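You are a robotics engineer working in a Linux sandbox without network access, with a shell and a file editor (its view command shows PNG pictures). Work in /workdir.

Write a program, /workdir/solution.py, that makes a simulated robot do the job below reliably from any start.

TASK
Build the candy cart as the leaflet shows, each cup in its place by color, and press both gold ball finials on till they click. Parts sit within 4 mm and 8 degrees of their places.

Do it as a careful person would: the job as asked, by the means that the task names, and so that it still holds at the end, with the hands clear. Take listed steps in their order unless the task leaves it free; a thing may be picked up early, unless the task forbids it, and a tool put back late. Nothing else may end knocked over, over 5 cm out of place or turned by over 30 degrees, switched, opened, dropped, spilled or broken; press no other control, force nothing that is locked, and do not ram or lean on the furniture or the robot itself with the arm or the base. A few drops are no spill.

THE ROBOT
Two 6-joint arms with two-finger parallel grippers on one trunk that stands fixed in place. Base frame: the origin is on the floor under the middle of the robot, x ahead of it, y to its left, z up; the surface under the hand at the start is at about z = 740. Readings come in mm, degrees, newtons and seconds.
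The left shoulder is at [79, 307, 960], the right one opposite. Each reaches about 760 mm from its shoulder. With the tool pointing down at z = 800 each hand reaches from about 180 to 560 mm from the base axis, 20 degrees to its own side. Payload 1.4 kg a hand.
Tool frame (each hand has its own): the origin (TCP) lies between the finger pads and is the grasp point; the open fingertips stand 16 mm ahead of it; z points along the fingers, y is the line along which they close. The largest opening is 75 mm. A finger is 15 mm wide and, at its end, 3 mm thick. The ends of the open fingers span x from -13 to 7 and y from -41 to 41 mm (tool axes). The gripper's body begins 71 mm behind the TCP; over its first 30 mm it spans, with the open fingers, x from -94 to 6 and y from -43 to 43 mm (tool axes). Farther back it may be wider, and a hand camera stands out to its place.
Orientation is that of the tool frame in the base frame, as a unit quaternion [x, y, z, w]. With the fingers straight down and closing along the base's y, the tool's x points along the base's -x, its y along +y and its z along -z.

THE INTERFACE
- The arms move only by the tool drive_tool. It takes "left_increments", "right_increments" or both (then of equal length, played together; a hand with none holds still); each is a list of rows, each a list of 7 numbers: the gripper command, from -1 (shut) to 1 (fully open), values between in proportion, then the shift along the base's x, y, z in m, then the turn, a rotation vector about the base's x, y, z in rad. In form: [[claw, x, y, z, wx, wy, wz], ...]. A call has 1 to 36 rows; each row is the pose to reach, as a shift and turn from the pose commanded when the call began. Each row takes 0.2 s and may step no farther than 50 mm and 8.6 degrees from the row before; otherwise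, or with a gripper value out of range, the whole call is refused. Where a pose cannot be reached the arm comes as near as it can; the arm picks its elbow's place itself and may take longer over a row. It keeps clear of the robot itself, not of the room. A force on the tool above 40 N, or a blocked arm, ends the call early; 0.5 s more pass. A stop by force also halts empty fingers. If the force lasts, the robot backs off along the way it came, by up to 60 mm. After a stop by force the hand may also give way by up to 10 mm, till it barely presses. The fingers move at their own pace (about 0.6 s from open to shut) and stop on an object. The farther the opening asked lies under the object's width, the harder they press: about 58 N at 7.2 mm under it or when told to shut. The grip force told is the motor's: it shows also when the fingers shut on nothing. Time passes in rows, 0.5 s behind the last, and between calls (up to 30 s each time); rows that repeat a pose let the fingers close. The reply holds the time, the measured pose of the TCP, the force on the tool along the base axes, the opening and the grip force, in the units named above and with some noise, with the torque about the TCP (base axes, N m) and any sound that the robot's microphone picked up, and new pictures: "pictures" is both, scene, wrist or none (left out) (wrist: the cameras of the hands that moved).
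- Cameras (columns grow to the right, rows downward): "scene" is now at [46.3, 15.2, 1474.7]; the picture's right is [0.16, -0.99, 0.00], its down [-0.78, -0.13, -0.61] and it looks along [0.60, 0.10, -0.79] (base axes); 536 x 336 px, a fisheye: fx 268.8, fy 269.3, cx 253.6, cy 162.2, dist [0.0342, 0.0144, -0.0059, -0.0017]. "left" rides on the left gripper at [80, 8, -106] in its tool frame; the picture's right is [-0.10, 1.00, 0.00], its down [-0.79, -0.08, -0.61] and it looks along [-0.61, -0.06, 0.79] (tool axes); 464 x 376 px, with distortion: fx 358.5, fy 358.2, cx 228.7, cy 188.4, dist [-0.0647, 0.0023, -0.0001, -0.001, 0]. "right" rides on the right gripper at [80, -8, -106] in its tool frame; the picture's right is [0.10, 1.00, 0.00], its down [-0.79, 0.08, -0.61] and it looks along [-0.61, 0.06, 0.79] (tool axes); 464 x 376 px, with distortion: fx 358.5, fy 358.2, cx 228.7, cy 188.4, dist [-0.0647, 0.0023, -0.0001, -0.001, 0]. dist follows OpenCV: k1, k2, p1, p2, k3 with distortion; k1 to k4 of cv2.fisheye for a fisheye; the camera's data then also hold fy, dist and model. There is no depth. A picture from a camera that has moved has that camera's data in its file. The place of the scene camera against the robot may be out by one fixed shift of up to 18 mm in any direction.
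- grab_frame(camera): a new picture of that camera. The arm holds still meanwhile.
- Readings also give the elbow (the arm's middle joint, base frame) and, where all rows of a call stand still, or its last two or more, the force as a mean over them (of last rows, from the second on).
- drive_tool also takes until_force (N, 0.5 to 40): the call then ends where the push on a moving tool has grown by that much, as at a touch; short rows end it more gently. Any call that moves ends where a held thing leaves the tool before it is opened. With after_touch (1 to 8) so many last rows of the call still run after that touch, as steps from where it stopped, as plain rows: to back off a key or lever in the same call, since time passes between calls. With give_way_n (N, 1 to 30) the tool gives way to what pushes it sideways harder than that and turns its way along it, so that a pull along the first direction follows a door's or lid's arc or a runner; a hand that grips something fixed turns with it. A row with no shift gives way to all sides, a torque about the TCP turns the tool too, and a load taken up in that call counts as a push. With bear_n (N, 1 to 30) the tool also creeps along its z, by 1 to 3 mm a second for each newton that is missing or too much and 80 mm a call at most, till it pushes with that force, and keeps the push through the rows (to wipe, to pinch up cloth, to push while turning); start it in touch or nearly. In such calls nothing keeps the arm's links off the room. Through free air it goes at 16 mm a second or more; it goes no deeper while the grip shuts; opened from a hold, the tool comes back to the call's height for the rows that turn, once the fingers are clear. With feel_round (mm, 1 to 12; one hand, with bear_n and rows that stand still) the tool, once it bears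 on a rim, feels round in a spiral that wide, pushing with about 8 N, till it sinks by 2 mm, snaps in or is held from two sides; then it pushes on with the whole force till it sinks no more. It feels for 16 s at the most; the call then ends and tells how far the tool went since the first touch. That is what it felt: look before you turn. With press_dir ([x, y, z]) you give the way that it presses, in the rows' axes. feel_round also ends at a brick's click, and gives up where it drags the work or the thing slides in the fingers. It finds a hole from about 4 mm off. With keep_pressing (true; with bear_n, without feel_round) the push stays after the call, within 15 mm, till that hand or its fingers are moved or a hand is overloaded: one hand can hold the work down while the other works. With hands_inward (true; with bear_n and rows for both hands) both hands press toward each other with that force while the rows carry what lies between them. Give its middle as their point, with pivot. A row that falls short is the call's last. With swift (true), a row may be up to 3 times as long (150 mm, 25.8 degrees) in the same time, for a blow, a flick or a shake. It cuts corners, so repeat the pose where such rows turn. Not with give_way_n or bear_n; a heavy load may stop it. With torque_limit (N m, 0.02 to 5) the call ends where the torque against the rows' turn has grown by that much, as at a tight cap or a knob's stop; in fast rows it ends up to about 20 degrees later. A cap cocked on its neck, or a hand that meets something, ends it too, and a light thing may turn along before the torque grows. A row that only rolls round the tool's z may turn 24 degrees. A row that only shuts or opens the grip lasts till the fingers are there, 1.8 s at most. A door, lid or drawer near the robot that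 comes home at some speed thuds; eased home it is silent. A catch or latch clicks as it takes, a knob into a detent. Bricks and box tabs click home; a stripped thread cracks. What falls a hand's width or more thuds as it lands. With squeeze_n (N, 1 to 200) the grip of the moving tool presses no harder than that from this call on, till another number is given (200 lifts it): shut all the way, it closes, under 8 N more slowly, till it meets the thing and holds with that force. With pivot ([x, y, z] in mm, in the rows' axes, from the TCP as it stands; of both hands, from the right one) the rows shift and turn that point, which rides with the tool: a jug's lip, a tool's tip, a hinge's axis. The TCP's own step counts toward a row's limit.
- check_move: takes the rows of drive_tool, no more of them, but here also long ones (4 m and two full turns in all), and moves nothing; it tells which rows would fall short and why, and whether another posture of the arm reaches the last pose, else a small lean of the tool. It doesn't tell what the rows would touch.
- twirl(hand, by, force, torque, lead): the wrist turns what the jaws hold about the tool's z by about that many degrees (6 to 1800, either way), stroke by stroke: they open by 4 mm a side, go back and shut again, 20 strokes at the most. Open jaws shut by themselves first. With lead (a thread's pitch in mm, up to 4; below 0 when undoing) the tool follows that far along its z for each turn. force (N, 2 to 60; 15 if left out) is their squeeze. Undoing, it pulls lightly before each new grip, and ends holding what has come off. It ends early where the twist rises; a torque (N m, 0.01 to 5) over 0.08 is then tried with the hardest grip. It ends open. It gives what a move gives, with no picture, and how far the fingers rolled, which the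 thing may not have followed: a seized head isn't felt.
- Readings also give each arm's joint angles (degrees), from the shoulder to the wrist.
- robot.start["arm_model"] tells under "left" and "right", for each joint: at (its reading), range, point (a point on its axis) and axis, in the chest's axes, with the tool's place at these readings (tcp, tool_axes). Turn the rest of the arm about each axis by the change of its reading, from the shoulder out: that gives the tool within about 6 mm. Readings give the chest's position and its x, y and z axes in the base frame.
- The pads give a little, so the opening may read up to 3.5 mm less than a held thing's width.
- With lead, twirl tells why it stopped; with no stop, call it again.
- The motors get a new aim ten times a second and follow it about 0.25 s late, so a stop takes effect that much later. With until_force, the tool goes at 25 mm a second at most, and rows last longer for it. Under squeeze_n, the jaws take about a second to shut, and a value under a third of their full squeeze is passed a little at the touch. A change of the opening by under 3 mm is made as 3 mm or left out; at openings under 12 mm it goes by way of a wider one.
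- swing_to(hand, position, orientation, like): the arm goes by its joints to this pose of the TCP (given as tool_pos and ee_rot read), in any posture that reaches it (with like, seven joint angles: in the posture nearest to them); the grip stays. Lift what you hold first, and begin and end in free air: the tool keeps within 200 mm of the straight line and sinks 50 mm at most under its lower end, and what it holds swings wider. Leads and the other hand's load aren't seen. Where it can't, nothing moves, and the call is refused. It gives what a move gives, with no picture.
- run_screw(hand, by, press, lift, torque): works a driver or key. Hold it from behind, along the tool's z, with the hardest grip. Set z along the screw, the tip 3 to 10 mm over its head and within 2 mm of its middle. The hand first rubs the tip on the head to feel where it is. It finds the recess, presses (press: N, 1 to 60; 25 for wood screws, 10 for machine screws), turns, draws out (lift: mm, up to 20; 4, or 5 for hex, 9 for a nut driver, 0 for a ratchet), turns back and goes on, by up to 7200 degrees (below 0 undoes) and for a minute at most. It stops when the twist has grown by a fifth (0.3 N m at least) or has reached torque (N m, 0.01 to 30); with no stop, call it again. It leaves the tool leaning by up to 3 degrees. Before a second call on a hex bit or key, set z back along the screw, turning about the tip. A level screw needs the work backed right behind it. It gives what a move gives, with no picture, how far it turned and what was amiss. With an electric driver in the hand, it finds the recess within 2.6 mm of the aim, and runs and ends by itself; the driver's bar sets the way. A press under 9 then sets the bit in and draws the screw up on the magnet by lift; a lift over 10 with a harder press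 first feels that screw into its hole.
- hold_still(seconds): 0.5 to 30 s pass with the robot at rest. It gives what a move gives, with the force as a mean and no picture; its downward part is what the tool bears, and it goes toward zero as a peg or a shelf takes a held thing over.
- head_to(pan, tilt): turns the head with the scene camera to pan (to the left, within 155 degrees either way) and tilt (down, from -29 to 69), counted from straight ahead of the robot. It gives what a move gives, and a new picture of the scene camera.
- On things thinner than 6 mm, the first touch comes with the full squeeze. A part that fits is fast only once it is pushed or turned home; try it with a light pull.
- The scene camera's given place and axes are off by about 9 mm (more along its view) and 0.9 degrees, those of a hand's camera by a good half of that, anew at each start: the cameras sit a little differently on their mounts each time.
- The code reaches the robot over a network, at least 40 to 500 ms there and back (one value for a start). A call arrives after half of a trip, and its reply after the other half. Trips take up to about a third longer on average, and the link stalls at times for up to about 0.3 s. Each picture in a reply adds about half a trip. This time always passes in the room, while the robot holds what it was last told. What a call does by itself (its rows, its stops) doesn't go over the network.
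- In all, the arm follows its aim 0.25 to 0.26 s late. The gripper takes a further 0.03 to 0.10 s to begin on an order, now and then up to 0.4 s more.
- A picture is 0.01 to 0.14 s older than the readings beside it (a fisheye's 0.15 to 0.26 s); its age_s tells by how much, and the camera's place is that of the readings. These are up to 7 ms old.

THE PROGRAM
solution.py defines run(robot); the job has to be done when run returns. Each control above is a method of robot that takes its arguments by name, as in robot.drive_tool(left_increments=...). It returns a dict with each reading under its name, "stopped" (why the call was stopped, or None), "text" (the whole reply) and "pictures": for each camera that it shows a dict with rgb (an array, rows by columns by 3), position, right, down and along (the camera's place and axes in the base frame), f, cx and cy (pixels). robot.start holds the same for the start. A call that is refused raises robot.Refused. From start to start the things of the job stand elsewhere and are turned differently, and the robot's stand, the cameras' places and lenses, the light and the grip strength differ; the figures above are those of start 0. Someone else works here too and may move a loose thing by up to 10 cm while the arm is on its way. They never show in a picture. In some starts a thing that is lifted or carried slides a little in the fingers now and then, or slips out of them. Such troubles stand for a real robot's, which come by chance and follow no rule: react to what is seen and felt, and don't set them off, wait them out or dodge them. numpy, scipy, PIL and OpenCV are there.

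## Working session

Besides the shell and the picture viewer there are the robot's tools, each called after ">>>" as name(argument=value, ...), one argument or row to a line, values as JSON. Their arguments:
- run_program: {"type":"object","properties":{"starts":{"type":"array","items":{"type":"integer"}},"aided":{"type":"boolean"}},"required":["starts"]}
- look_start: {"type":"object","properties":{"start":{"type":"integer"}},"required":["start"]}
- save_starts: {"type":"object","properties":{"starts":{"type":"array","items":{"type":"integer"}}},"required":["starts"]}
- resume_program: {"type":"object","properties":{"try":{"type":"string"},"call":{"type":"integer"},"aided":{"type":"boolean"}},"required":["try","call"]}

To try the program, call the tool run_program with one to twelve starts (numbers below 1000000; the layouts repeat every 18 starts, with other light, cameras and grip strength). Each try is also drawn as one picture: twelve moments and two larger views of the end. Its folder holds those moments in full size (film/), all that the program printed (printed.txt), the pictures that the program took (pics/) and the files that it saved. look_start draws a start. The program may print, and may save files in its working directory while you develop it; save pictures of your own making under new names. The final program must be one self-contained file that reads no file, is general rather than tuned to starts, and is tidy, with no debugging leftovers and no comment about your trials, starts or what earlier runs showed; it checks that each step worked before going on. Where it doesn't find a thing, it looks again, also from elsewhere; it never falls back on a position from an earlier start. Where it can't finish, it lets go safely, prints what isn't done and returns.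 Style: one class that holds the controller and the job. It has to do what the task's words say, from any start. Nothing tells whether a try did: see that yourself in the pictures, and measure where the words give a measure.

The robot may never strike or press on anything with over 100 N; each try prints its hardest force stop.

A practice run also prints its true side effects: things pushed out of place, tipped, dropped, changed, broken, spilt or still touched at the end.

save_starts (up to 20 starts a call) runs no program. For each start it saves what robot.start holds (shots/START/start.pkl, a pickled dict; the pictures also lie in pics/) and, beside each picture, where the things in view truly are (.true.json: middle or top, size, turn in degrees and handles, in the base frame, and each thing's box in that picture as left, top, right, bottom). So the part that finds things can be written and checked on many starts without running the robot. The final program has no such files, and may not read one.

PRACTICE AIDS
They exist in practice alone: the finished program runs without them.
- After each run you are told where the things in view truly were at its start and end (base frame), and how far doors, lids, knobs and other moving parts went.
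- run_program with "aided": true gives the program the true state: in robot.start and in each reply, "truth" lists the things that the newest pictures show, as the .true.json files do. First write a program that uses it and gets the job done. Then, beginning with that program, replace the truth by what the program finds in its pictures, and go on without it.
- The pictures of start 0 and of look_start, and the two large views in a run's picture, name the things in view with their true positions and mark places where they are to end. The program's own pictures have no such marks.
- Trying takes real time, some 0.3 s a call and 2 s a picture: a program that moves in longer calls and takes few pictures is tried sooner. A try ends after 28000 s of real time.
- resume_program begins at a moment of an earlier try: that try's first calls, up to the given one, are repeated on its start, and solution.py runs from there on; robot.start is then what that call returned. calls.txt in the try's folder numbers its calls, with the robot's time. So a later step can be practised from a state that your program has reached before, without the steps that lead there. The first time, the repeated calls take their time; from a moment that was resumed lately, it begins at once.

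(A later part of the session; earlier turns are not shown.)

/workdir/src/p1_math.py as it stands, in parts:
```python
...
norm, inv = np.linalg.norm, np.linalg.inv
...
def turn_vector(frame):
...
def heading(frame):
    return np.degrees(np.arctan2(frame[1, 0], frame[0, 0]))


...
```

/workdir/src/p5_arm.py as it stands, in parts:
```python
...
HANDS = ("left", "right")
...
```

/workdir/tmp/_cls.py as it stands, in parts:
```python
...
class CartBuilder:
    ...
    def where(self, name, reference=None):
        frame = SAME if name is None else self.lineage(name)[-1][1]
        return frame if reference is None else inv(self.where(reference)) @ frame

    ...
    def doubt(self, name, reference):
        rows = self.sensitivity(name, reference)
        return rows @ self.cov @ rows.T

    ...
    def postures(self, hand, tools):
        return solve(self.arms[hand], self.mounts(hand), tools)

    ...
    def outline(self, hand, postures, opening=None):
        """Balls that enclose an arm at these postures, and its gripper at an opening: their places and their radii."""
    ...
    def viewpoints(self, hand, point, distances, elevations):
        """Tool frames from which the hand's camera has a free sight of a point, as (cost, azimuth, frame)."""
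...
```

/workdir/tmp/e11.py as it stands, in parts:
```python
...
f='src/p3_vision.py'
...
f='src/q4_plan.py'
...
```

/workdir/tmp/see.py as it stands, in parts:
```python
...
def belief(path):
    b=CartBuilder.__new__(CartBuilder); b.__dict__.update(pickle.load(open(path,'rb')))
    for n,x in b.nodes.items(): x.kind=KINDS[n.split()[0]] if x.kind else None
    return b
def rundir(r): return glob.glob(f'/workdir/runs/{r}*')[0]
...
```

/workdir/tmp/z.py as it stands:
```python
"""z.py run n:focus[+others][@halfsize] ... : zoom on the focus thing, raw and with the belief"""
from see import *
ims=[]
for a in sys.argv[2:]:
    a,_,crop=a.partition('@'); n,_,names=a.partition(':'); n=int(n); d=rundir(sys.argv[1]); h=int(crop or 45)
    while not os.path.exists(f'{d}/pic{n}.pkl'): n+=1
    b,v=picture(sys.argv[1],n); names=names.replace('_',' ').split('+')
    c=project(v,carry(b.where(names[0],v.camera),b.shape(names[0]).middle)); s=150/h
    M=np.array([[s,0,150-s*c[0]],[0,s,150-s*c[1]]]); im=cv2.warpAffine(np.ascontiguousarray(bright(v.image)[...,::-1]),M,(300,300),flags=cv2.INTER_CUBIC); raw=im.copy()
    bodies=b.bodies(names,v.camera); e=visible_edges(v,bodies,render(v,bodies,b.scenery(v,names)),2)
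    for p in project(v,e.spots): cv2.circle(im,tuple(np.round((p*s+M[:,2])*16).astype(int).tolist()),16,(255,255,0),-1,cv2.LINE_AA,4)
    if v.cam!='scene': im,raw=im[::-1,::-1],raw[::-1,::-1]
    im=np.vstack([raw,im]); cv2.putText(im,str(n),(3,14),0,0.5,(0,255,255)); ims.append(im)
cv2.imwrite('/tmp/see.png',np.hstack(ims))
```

View /tmp/see.png

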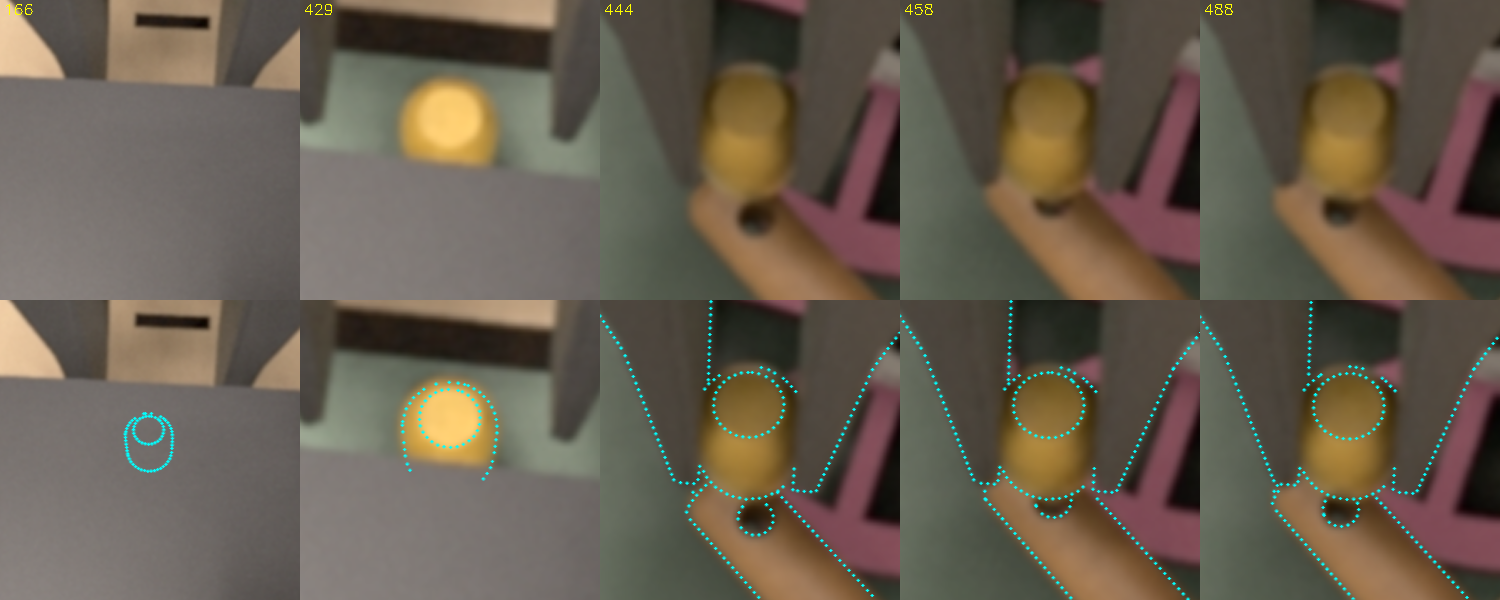

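```bash
cd /workdir/tmp; cat > inhand.py <<'EOF'
from see import *
run,name=sys.argv[1],sys.argv[2].replace('_',' '); a,z,k=map(int,sys.argv[3:6]); d=rundir(run)
np.set_printoptions(precision=1,suppress=True,linewidth=200)
for n in sorted(n for n in (int(f.split('post')[-1][:-4]) for f in glob.glob(d+'/post*.pkl')) if a<=n<=z)[::k]:
    b=belief(f'{d}/post{n}.pkl'); h=b.nodes[name].parent
    if h in HANDS:
        w=b.ways[h]; F=inv(w.hold)  # nominal thing frame in the tool
        T=b.where(name,h); print(n,'tip',(T[:3,3]-F[:3,3]),'turn',np.degrees(turn_vector(T@inv(F))),'sd',np.sqrt(np.diag(b.doubt(name,'deck')))*[1,1,1,57,57,57],'deck',b.where('deck')[:2,3],round(heading(b.where('deck')),1))
EOF
python3 inhand.py 033_start36 pin_2 440 590 4; python3 inhand.py 033_start38 pin_1 220 450 6;  awk -F'[][]' '$2>=211 && $2<=450' ../runs/033_start38/dbg.txt | grep -v look | tr -s ' ' | cut -c1-120
```

```text
440 tip [ 0.  -0.   0.2] turn [ 0.   0.8 -0. ] sd [1.1 0.8 1.2 0.4 0.9 0.4] deck [364.6  -5.4] -103.1
458 tip [ 0.7 -0.  -0.5] turn [ 0.  1. -0.] sd [0.6 0.3 1.1 0.3 1.  0.3] deck [364.5  -5.5] -103.0
480 tip [ 0.7 -0.  -0.8] turn [-0.   0.5 -0. ] sd [0.5 0.3 1.1 0.3 0.9 0.3] deck [364.1  -5.3] -102.9
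506 tip [ 0.6  0.  -1. ] turn [-0.   0.1 -0. ] sd [0.5 0.3 1.1 0.3 0.9 0.3] deck [363.9  -5. ] -102.8
531 tip [ 0.7  0.  -1.3] turn [-0.  -0.1 -0. ] sd [0.5 0.3 1.  0.3 0.9 0.3] deck [364.2  -5.3] -102.9
562 tip [ 0.7 -0.  -1.5] turn [-0.  -0.3 -0. ] sd [0.5 0.3 1.  0.3 0.9 0.3] deck [363.9  -5.2] -102.9
583 tip [ 0.7 -0.  -1.6] turn [-0.  -0.6 -0. ] sd [0.5 0.3 1.  0.3 0.9 0.3] deck [363.7  -5.1] -102.9
226 tip [-1.6 -0.  -3.2] turn [ 0.  -0.7  0. ] sd [0.3 0.4 0.8 0.8 0.4 0.3] deck [509.1 -78.8] -15.2
259 tip [-1.5  0.  -3.7] turn [-0.  -0.9  0. ] sd [0.2 0.4 1.  0.8 0.3 0.3] deck [508.9 -80.4] -15.9
276 tip [-1.5  0.  -3.9] turn [-0.  -1.1  0. ] sd [0.2 0.4 0.9 0.8 0.3 0.3] deck [509.1 -80.1] -16.2
286 tip [-1.5  0.  -4.2] turn [-0.  -1.4  0. ] sd [0.2 0.4 0.9 0.8 0.3 0.3] deck [509.4 -82.9] -16.9
296 tip [-1.5  0.  -4.2] turn [-0.  -1.5 -0. ] sd [0.2 0.4 0.9 0.8 0.3 0.3] deck [509.5 -83.2] -17.1
310 tip [-1.5  0.  -4.3] turn [-0.  -1.7  0. ] sd [0.2 0.4 0.9 0.8 0.3 0.3] deck [508.4 -84.4] -16.8
321 tip [-1.5  0.  -4.5] turn [-0. -2.  0.] sd [0.2 0.4 0.9 0.8 0.3 0.3] deck [509.7 -87.9] -18.2
339 tip [-1.5  0.  -4.5] turn [-0.  -2.2  0. ] sd [0.2 0.4 0.9 0.8 0.3 0.3] deck [508.1 -88.1] -17.7
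348 tip [-1.6  0.  -4.6] turn [-0.  -2.5  0. ] sd [0.2 0.4 0.9 0.9 0.3 0.3] deck [508.2 -89.2] -18.1
359 tip [-1.6  0.  -4.7] turn [-0.  -2.7  0. ] sd [0.2 0.4 0.9 0.9 0.3 0.3] deck [509.3 -90.8] -19.0
376 tip [-1.6  0.  -4.6] turn [-0. -3.  0.] sd [0.2 0.5 0.9 0.9 0.4 0.3] deck [508.2 -91.4] -18.5
390 tip [-1.8  0.  -4.5] turn [-0.  -3.4  0. ] sd [0.3 0.5 0.9 0.9 0.4 0.3] deck [507.8 -90.6] -18.3
409 tip [-1.8  0.  -4.5] turn [-0.  -3.6  0. ] sd [0.2 0.5 0.9 0.9 0.4 0.3] deck [505.  -92.4] -18.1
419 tip [-1.8  0.  -4.4] turn [-0.  -3.6 -0. ] sd [0.2 0.5 0.9 1.  0.4 0.3] deck [505.  -93.7] -18.8
429 tip [-1.9  0.  -4.5] turn [-0.  -3.8  0. ] sd [0.3 0.5 0.9 1.  0.4 0.3] deck [505.1 -94.3] -19.2
446 tip [-1.5  0.  -4.4] turn [-0.  -3.4 -0. ] sd [0.3 0.5 0.9 1.  0.4 0.3] deck [505.3 -95.4] -20.2
[211] ** put pin 2 r deck x2 [-0.2 0.1 -0.7 1. ]
[211] == step pin t=358
[211] take pin 1 left #0 w12.7 cost 3.7 tilt 30 at [490.3 7.6 767.4]
[226] held 11.4 [-1.3 -0. -3.1 0. -0.7 0. ]
[236] adv 7.3 [-0.1 0.5 13.9 0.9] -> [ 1.1 -0.5 12. 0.5] 12.0
[245] swing pin 1 1.8 1 [ 0.4 -0.3 13.9 0.9] -> [-3.5 0.9 3.4 0.9]
[246] adv 7.3 [-3.5 0.9 3.4 0.9] -> [-0.4 1.6 4.8 0. ] 4.8
[247] adv 2.3 [-0.4 1.6 4.8 0. ] -> [-1.1 -0.8 4.4 0. ] 4.4
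[248] adv -2.0 [-1.1 -0.8 4.4 0. ] -> [1.7 1.2 4.9 0.6] 4.9
[249] adv -2.0 [1.7 1.2 4.9 0.6] -> [ 1. -0.9 3. 0.6] 3.0
[250] swing pin 1 1.5 0 [ 1. -0.9 3. 0.6] -> [ 0.1 -0.2 2.6 0.2]
[251] adv -2.0 [ 0.1 -0.2 2.6 0.2] -> [ 0.5 -0.1 2.7 0.5] 2.7
[252] swing pin 1 1.5 0 [ 0.5 -0.1 2.7 0.5] -> [-0.1 -0.3 2.3 0.1]
[253] adv -2.0 [-0.1 -0.3 2.3 0.1] -> [ 0.4 -0.2 2.2 0.3] 2.2
[257] watch ['left', 'right'] [ 503.6 -202.1 844.6] [ 0.2 0.8 -0.6]
[270] swing pin 1 1.8 2 [-0.2 -0.1 13.7 0.7] -> [-2.5 3.6 2.7 1. ]
[273] adv 7.3 [-2.5 3.6 2.7 1. ] -> [ 0.3 -0.6 5.7 0.2] 5.7
[276] adv 2.3 [ 0.3 -0.6 5.7 0.2] -> [-0.3 -0.4 3.5 0.3] 3.5
[279] adv -2.0 [-0.3 -0.4 3.5 0.3] -> [ 0.3 -0.4 3.3 0.4] 3.3
[282] adv -2.0 [ 0.3 -0.4 3.3 0.4] -> [ 0.2 -0.4 3.6 0.4] 3.6
[283] swing pin 1 1.5 0 [ 0.2 -0.4 3.6 0.4] -> [-0.9 0.7 2.9 0.3]
[286] adv -2.0 [-0.9 0.7 2.9 0.3] -> [-0.4 0.2 2.8 0.7] 2.8
[287] swing pin 1 1.5 0 [-0.4 0.2 2.8 0.7] -> [-0.2 1. 2.9 0.1]
[290] adv -2.0 [-0.2 1. 2.9 0.1] -> [-0.7 0.5 2.7 0.4] 2.7
[301] swing pin 1 1.8 3 [-0.3 0.1 11.8 0.3] -> [-2.6 2.9 3.1 2. ]
[304] adv 7.3 [-2.6 2.9 3.1 2. ] -> [ 0.2 -0.3 3.7 0.6] 3.7
[307] adv 2.3 [ 0.2 -0.3 3.7 0.6] -> [ 0.2 -0.3 3.4 0.4] 3.4
[310] adv -2.0 [ 0.2 -0.3 3.4 0.4] -> [ 0.1 -0.4 3. 0.4] 3.0
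[313] adv -2.0 [ 0.1 -0.4 3. 0.4] -> [ 0.2 -0.3 3.6 0.7] 3.6
[314] swing pin 1 1.5 0 [ 0.2 -0.3 3.6 0.7] -> [-0.8 0.7 2.8 0.4]
[317] adv -2.0 [-0.8 0.7 2.8 0.4] -> [-0.5 0.3 2.6 1. ] 2.6
[318] swing pin 1 1.5 0 [-0.5 0.3 2.6 1. ] -> [-0.4 0.9 3.2 0.4]
[321] adv -2.0 [-0.4 0.9 3.2 0.4] -> [-0.5 0.5 2.7 0.7] 2.7
[336] swing pin 1 2.5 4 [-0.5 0.9 11.8 0.6] -> [-2.2 2.4 4.5 1. ]
[339] adv 7.3 [-2.2 2.4 4.5 1. ] -> [-0.1 -0.4 5.5 0.5] 5.5
[342] adv 2.3 [-0.1 -0.4 5.5 0.5] -> [-0.4 -0.3 3.7 0.4] 3.7
[345] adv -2.0 [-0.4 -0.3 3.7 0.4] -> [-0.3 -0.5 2.7 0.9] 2.7
[348] adv -2.0 [-0.3 -0.5 2.7 0.9] -> [ 0.1 -0.4 3.6 0.5] 3.6
[349] swing pin 1 1.5 0 [ 0.1 -0.4 3.6 0.5] -> [-0.2 1.1 3.2 0.3]
[352] adv -2.0 [-0.2 1.1 3.2 0.3] -> [0.1 0.3 3.6 0.7] 3.6
[354] swing pin 1 1.5 0 [0.1 0.3 3.6 0.7] -> [-0.5 0.3 2.9 0.7]
[357] adv -2.0 [-0.5 0.3 2.9 0.7] -> [ 0.1 -0.1 3.4 0.6] 3.4
[371] adv 7.3 [-0.4 0.4 13.9 0.5] -> [ 3.1 -1.4 13.4 0.5] 13.4
[374] watch ['left', 'right'] [ 502.9 -215.6 845. ] [ 0.2 0.8 -0.6]
[383] swing pin 1 1.8 6 [ 0.3 -0. 13.5 0.9] -> [ 2.5 -2.9 13. 1.2]
[386] adv 7.3 [ 2.5 -2.9 13. 1.2] -> [ 5. -2.6 11.9 1.2] 11.9
[403] swing pin 1 3 7 [ 0.2 0.2 13.1 0.6] -> [-4.8 -1.4 2.6 0.9]
[406] adv 7.3 [-4.8 -1.4 2.6 0.9] -> [ 0.2 -0.5 3.6 0.6] 3.6
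[409] adv 2.3 [ 0.2 -0.5 3.6 0.6] -> [-0.1 -0.5 3.6 0.4] 3.6
[412] adv -2.0 [-0.1 -0.5 3.6 0.4] -> [ 0. -0.9 2.6 1. ] 2.6
[415] adv -2.0 [ 0. -0.9 2.6 1. ] -> [ 0. -0.4 2.5 0.8] 2.5
[416] swing pin 1 1.5 0 [ 0. -0.4 2.5 0.8] -> [-0.2 0.4 2.9 0.6]
[419] adv -2.0 [-0.2 0.4 2.9 0.6] -> [ 0.2 -0.9 3.3 0.6] 3.3
[420] swing pin 1 1.5 0 [ 0.2 -0.9 3.3 0.6] -> [-0.4 0.7 3.2 0.2]
[423] adv -2.0 [-0.4 0.7 3.2 0.2] -> [ 0.3 -0.7 3.6 0.5] 3.6
[437] swing pin 1 1.8 8 [-0.9 -0.3 9.1 0.4] -> [-2.3 1.1 4.9 0.6]
[440] adv 7.3 [-2.3 1.1 4.9 0.6] -> [ 0.4 -0.8 9.6 0.3] 9.6
[443] adv 2.3 [ 0.4 -0.8 9.6 0.3] -> [-0.4 -1. 7.3 0.3] 7.3
[446] adv -2.0 [-0.4 -1. 7.3 0.3] -> [ 0.4 -1.1 3.6 0.8] 3.6
[449] adv -2.0 [ 0.4 -1.1 3.6 0.8] -> [ 0.1 -0.6 3.2 0.9] 3.2
[449] !! TROUBLE the left arm can't reach
[449] == step pin t=719
```

```bash
cd /workdir/tmp; python3 z.py 033_start38 220:pin_1+left 226:pin_1+left 254:pin_1+deck+left 262:pin_1+deck+left 279:pin_1+deck+left; cp /tmp/see.png /tmp/a.png; awk -F'[][]' '$2>=211 && $2<=280' ../runs/033_start38/dbg.txt | grep look | tr -s ' ' | cut -c1-120
```

```text
[211] look r deck:0.77/795/5/1.8 pin 2:0.57/52/2/1.5
[215] look l pin 1:0.86/46/2/1.7
[217] look l pin 1:0.86/47/2/0.7
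[226] look l pin 1:0.74/47/7/2.2 pin 1:0.76/49/1/2.9
[228] look l deck:0.73/444/5/1.9 pin 1:0.72/48/0/0.8 pin 1:0.73/48/0/1.2
[230] look l deck:0.67/494/2/0.7 pin 1:0.71/47/0/1.0 pin 1:0.62/53/3/4.6
[239] look l deck:0.73/406/2/0.7 pin 1:0.68/47/0/0.8 pin 1:0.67/52/2/2.7
[254] look l deck:0.64/765/1/0.9 pin 1:0.62/47/0/0.6 pin 1:0.60/48/0/1.0
[258] look l deck:0.63/536/2/0.8 pin 1:0.73/47/0/0.4 pin 1:0.73/48/0/0.6
[259] look r deck:0.78/698/2/1.3 pin 1:0.00/0/0/0.0
[261] look l deck:0.73/440/2/0.6 pin 1:0.77/47/0/0.3 pin 1:0.76/48/0/0.5
[262] look r deck:0.77/697/0/0.1 pin 1:0.00/0/0/0.0
[272] look l deck:0.61/763/3/1.3 pin 1:0.64/47/0/0.7 pin 1:0.61/50/1/2.9
[273] look r deck:0.78/690/2/1.0 pin 1:0.00/0/0/0.0
[275] look l deck:0.64/729/2/1.5 pin 1:0.58/47/0/0.6 pin 1:0.58/50/1/2.4
[276] look r deck:0.78/693/5/1.1 pin 1:0.00/0/0/0.0
[278] look l deck:0.63/767/0/0.8 pin 1:0.59/48/0/0.7 pin 1:0.58/51/2/2.4
[279] look r deck:0.78/692/0/0.2 pin 1:0.00/0/0/0.0
```

View /tmp/see.png

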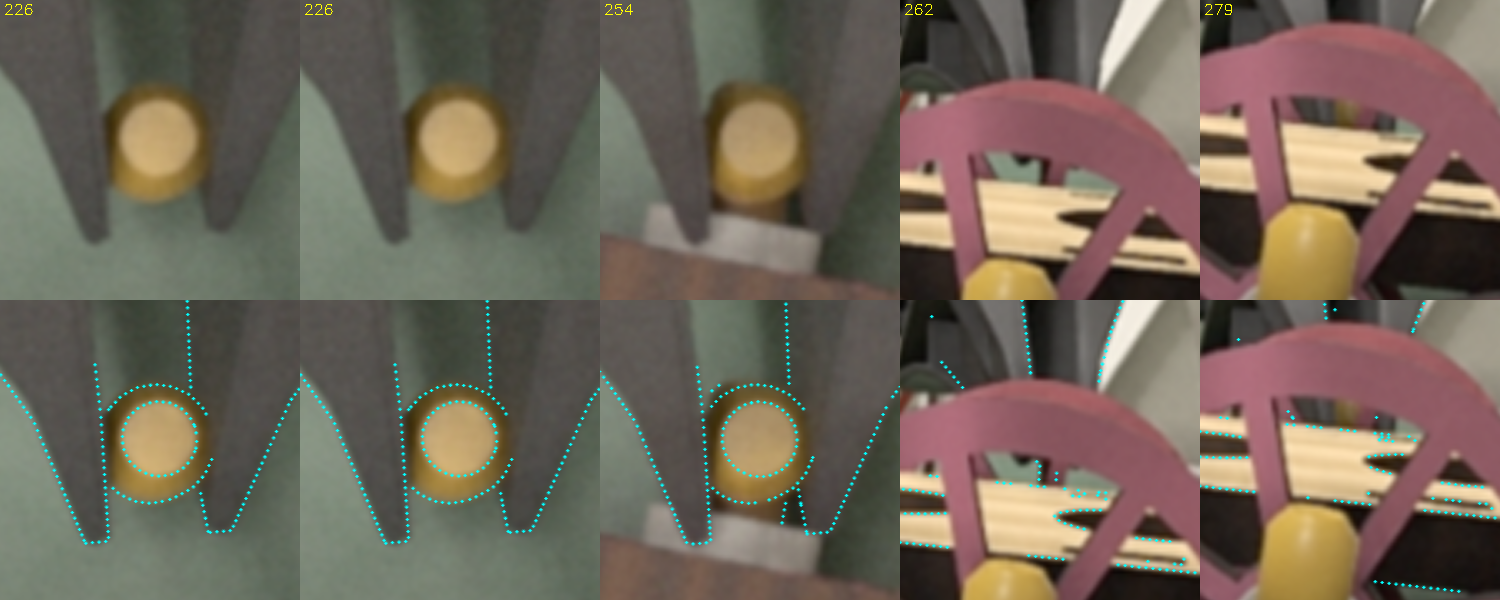

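```bash
cd /workdir/tmp; grep -h "meet the robot" ../runs/0[23]*/dbg.txt | wc -l; grep -l "meet the robot" ../runs/0[23]*/dbg.txt; python3 - <<'EOF'
from see import *
np.set_printoptions(precision=0,suppress=True,linewidth=200)
d=rundir('033_start36'); print(open(d+'/calls.txt').read().splitlines()[94][:200])
b=belief(d+'/ck86.pkl'); print(b.arms['left'].limits.T)
for hand,pt in (('left',[245,253,770]),('right',[195,-234,770])):
    for c,az,T in b.viewpoints(hand,np.array(pt,float),(260,310),(50,65))[:60:6]:
        P=b.postures(hand,T)[0]; pts,r=b.outline(hand,P,75); n=len(b.arms[hand].balls)
        D=norm(pts[0,n:,None]-pts[0,None,:n],axis=2)-r[n:,None]-r[None,:n]
        print(hand,round(c,1),az,T[:3,3],P[0],'to upper',D[:,:6].min().round(),'fore',D[:,6:13].min().round(),'trunk',(norm(pts[0,6:,:2],axis=1)-r[6:]).min().round())
EOF
```

```text
26
../runs/033_start36/dbg.txt
95 231.8 s drive_tool
[[-148.  -88.    2.  -88.    2. -118.]
 [ 173.  118.  175.   88.  178.  118.]]
left 1.0 0 [216. 246. 901.] [ 13. -13. 134.  58.  86.  18.] to upper 2.0 fore 23.0 trunk 250.0
left 1.0 75 [245. 223. 901.] [  8. -14. 135.  59.  87.  89.] to upper 64.0 fore 23.0 trunk 234.0
left 1.1 30 [167. 200. 927.] [ 42. -31. 138.  68. 101.  77.] to upper 13.0 fore 22.0 trunk 131.0
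left 1.1 45 [215. 213. 946.] [ 15. -18. 127.  70.  87.  66.] to upper 54.0 fore 23.0 trunk 187.0
left 1.1 300 [192. 331. 927.] [-18. -33. 139.  70.  71. -72.] to upper 6.0 fore 22.0 trunk 219.0
left 1.2 285 [225. 299. 946.] [ 10. -21. 129.  71.  85. -59.] to upper 43.0 fore 23.0 trunk 256.0
left 1.4 60 [204. 168. 927.] [ 41. -16. 129.  70. 102. 107.] to upper 65.0 fore 22.0 trunk 136.0
left 1.5 300 [224. 274. 901.] [ 16. -16. 136.  58.  85. -39.] to upper 47.0 fore 23.0 trunk 255.0
right 1.2 300 [ 177. -188.  946.] [ 30. -26. 132.  74.  91.  87.] to upper 44.0 fore 23.0 trunk 147.0
right 1.2 15 [ 146. -240.  946.] [ 31. -30. 134.  75.  90.  12.] to upper -10.0 fore 23.0 trunk 219.0
right 1.3 90 [ 188. -283.  946.] [ 26. -31. 134.  76.  89. -68.] to upper 12.0 fore 23.0 trunk 232.0
right 1.4 90 [ 188. -327.  928.] [ -13.  -32.  138.   78.   75. -106.] to upper 9.0 fore 22.0 trunk 236.0
right 2.2 135 [ 210. -258.  901.] [  32.  -30.  144.   66.   89. -106.] to upper 7.0 fore 23.0 trunk 234.0
right 2.5 45 [ 171. -249.  901.] [ 31. -24. 141.  62.  90. -17.] to upper -25.0 fore 23.0 trunk 232.0
right 2.6 90 [ 188. -262.  901.] [ 33. -27. 143.  63.  89. -60.] to upper 5.0 fore 23.0 trunk 215.0
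```

```bash
cd /workdir/tmp; python3 z.py 033_start38 962:canopy@110 966:canopy@220 975:canopy+right@220; cp /tmp/see.png /tmp/a.png; python3 z.py 033_start43 141:teal 598:deck@150 361:deck@150; python3 -c "
import cv2,numpy as np
cv2.imwrite('/tmp/see.png',np.hstack([cv2.imread('/tmp/a.png')[:,300:],cv2.imread('/tmp/see.png')]))"
```

```text
(no output)
```

View /tmp/see.png

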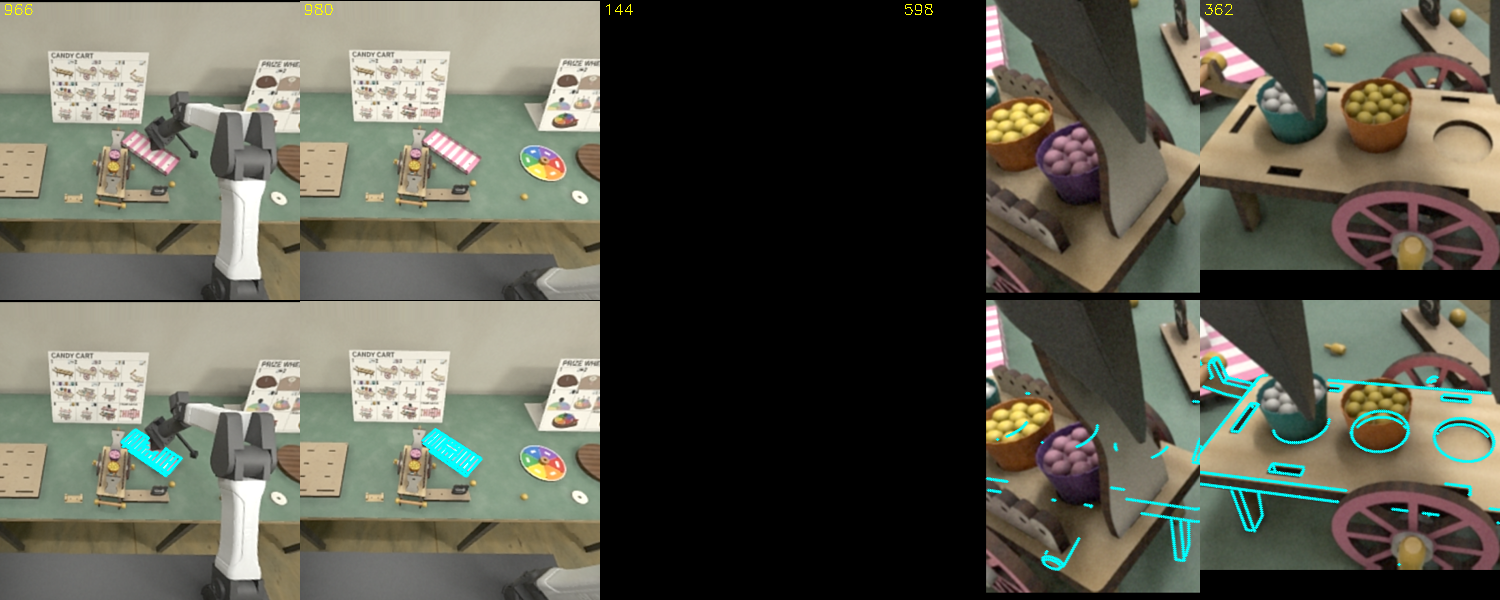

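```bash
cd /workdir/tmp; awk -F'[][]' '$2>=962 && $2<=977' ../runs/033_start38/dbg.txt | tr -s ' ' | cut -c1-120; python3 z.py 033_start38 955:canopy@150 958:canopy@150 965:canopy@220 969:canopy@220
```

```text
[962] !! find canopy 4 True [ 0. 0. 5000.] -> [ 594.4 -243.7 757.3] [ 0. -0. 1.]
[962] !! at canopy None [ 594.4 -243.7 759.5] x [ 0.7 0.7 -0. ] y [-0.7 0.7 0. ] z [ 0. -0. 1.]
[962] take canopy right #21 w22 cost 0.9 tilt 30 at [ 591.7 -246.7 780.7]
[965] look r canopy:0.45/817/1/0.8
[968] look r canopy:0.46/836/3/0.5 canopy:0.60/833/6/8.0
[977] !! TROUBLE the fingers missed the canopy
[977] == step canopy t=1738
```

View /tmp/see.png

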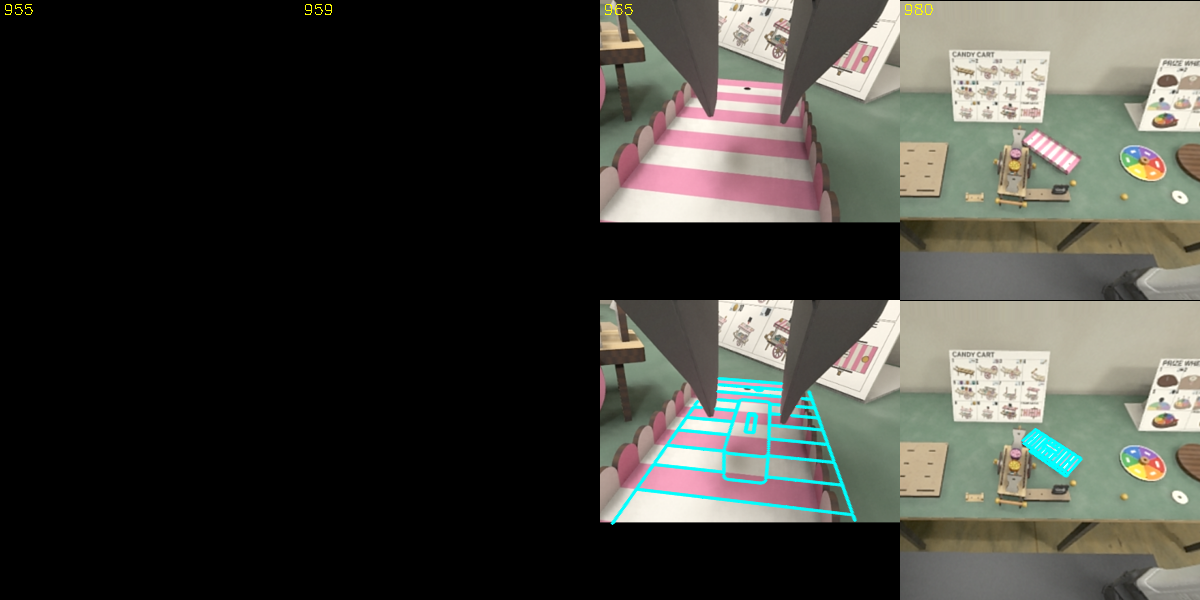

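```bash
cd /workdir; echo '{}' > tmp/cfg.json; wc -l src/*.py; cat src/p1_math.py src/p2_mesh.py
```

```text
   111 src/p1_math.py
    80 src/p2_mesh.py
   382 src/p3_vision.py
   262 src/p4_kit.py
   142 src/p5_arm.py
   134 src/q1_belief.py
    92 src/q2_move.py
   270 src/q3_look.py
   270 src/q4_plan.py
   252 src/q5_hand.py
   169 src/q6_job.py
  2164 total
import collections
import contextlib
import copy
import functools
import itertools
from types import SimpleNamespace

import cv2
import numpy as np
from scipy.linalg import block_diag
from scipy.ndimage import distance_transform_edt
from scipy.sparse import coo_matrix
from scipy.sparse.csgraph import connected_components, dijkstra
from scipy.spatial import ConvexHull
from scipy.spatial.transform import Rotation

# ---------------------------------------------------------------- rigid motions (mm, degrees)

X, Y, Z = np.eye(3)
norm, inv = np.linalg.norm, np.linalg.inv


def unit(v):
    v = np.asarray(v, float)
    return v / np.maximum(norm(v, axis=-1, keepdims=True), 1e-12)


def skew(v):
    return np.array([[0, -v[2], v[1]], [v[2], 0, -v[0]], [-v[1], v[0], 0.0]])


def pose(position=(0, 0, 0), rotation=None):
    frame = np.eye(4)
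    frame[:3, 3] = position
    if rotation is not None:
        frame[:3, :3] = rotation
    return frame


def shift(x=0.0, y=0.0, z=0.0):
    return pose((x, y, z))


def turn(axis, degrees=None):
    """A turn about an axis; without degrees, the axis is a rotation vector in radians."""
    size = np.sqrt(np.dot(axis, axis))
    angle = size if degrees is None else np.radians(degrees)
    k = skew(np.divide(axis, max(size, 1e-12)))
    return pose(rotation=np.eye(3) + np.sin(angle) * k + (1 - np.cos(angle)) * k @ k)


def turn_vector(frame):
    r = frame[:3, :3]
    v = np.array([r[2, 1] - r[1, 2], r[0, 2] - r[2, 0], r[1, 0] - r[0, 1]]) / 2
    sine, cosine = np.sqrt(v @ v), (np.trace(r) - 1) / 2
    if cosine < -0.99:
        return Rotation.from_matrix(r).as_rotvec()
    return v * (np.arctan2(sine, cosine) / sine if sine > 1e-9 else 1.0)


def moved(frame, step):
    """The frame after a step (shift, rotation vector) given in its own axes."""
    return frame @ pose(step[:3]) @ turn(step[3:])


def step_between(a, b):
    relative = inv(a) @ b
    return np.r_[relative[:3, 3], turn_vector(relative)]


def gap(a, b):
    """Distance and angle between two frames."""
    step = step_between(a, b)
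    return norm(step[:3]), np.degrees(norm(step[3:]))


def carry(frame, points):
    return np.asarray(points, float) @ frame[:3, :3].T + frame[:3, 3]


def carry_all(frames, points):
    return points @ frames[:, :3, :3].transpose(0, 2, 1) + frames[:, None, :3, 3]


def heading(frame):
    return np.degrees(np.arctan2(frame[1, 0], frame[0, 0]))


def wrap(degrees, period=360):
    return (degrees + period / 2) % period - period / 2


def aligning(a, b):
    """The smallest turn that takes direction a to direction b."""
    axis = np.cross(unit(a), unit(b))
    if norm(axis) < 1e-9:
        axis = np.cross(a, [0.3, 0.5, 0.8])
    return turn(axis, np.degrees(np.arccos(np.clip(unit(a) @ unit(b), -1, 1))))


def spread(mm, degrees):
    """The covariance of a step with these standard deviations."""
    return np.diag(np.r_[np.broadcast_to(mm, 3), np.radians(np.broadcast_to(degrees, 3))] ** 2)


def adjoint(frame):
    """Takes a step in the axes of `frame` to the same motion in the axes of its parent."""
    r = frame[:3, :3]
    return np.block([[r, skew(frame[:3, 3]) @ r], [np.zeros((3, 3)), r]])


# ---------------------------------------------------------------- building shapes
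# A face is (outlines, colour): the first outline runs anticlockwise, the others are holes.

def ring(radius, x=0.0, y=0.0, count=24, start=0, end=None):
    angles = np.radians(np.arange(count) * 360 / count if end is None else np.linspace(start, end, count))
    return np.c_[x + radius * np.cos(angles), y + radius * np.sin(angles)]


def oblong(length, width, x=0.0, y=0.0, corner=0.0):
    signs = ((1, 1), (-1, 1), (-1, -1), (1, -1))
    return np.vstack([ring(corner, x + a * (length / 2 - corner), y + b * (width / 2 - corner),
                           5 if corner else 1, 90 * k, 90 * k + 90) for k, (a, b) in enumerate(signs)])


def mirrored(half):
    """A whole outline from its right half, which runs upward."""
    half = np.array(half, float)
    return np.vstack([half, (half[half[:, 0] > 0] * [-1, 1])[::-1]])


def at_height(outline, z):
    return np.c_[outline, np.full(len(outline), z)]


def prism(outline, low, high, colour, rim=None, holes=()):
    outlines = [np.array(outline, float)] + [np.array(hole, float)[::-1] for hole in holes]
    faces = [([at_height(o, high) for o in outlines], colour),
             ([at_height(o[::-1], low) for o in outlines], colour)]
    for o in outlines:
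        for a, b in zip(o, np.roll(o, -1, axis=0)):
            faces.append(([np.array([[*a, low], [*b, low], [*b, high], [*a, high]])], rim or colour))
    return faces


def lathe(profile, colour, count=24):
    """A turned body from (radius, height) points, which run upward on its outside."""
    faces = []
    for (r0, z0), (r1, z1) in zip(profile, profile[1:]):
        a, b = at_height(ring(r0, count=count), z0), at_height(ring(r1, count=count), z1)
        if z0 == z1:
            outlines = [a, b[::-1]] if r0 > r1 else [b[::-1], a]
            faces.append((outlines[:2 if min(r0, r1) else 1], colour))
        else:
            faces += [([np.array([a[k - 1], a[k], b[k], b[k - 1]])], colour) for k in range(count)]
    return faces


def placed(frame, faces):
    return [([carry(frame, o) for o in outlines], colour) for outlines, colour in faces]


def solid(faces):
    """Joins faces into a mesh that knows its edges and its smooth patches."""
    index, points, loops, normals, owners = {}, [], [], [], {}
    for number, (outlines, _) in enumerate(faces):
        loops.append([])
        for outline in outlines:
            loop = [index.setdefault(tuple(key), len(index)) for key in np.round(outline * 100).astype(int)]
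            for k, point in zip(loop, outline):
                if k == len(points):
                    points.append(point)
            loops[-1].append(np.array(loop))
            for a, b in zip(loop, loop[1:] + loop[:1]):
                if a != b:
                    owners.setdefault((min(a, b), max(a, b)), []).append(number)
        normals.append(np.cross(outlines[0], np.roll(outlines[0], -1, axis=0)).sum(0))
    points, normals = np.array(points), unit(normals)
    colours = np.array([colour for _, colour in faces], float)
    ends = np.array(list(owners))
    sides = np.array([(o[0], o[-1]) for o in owners.values()])
    one, two = sides.T
    smooth = ((normals[one] * normals[two]).sum(1) > 0.82) & (colours[one] == colours[two]).all(1) & (one != two)
    links = coo_matrix((np.ones(smooth.sum()), (one[smooth], two[smooth])), (len(faces),) * 2)
    return SimpleNamespace(points=points, loops=loops, normals=normals, colours=colours, ends=ends, sides=sides,
                           anchors=points[[face[0][0] for face in loops]], smooth=smooth,
                           patches=connected_components(links, directed=False)[1],
                           corners=np.concatenate([face[0] for face in loops]),
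                           starts=np.cumsum([0] + [len(face[0]) for face in loops[:-1]]))
```

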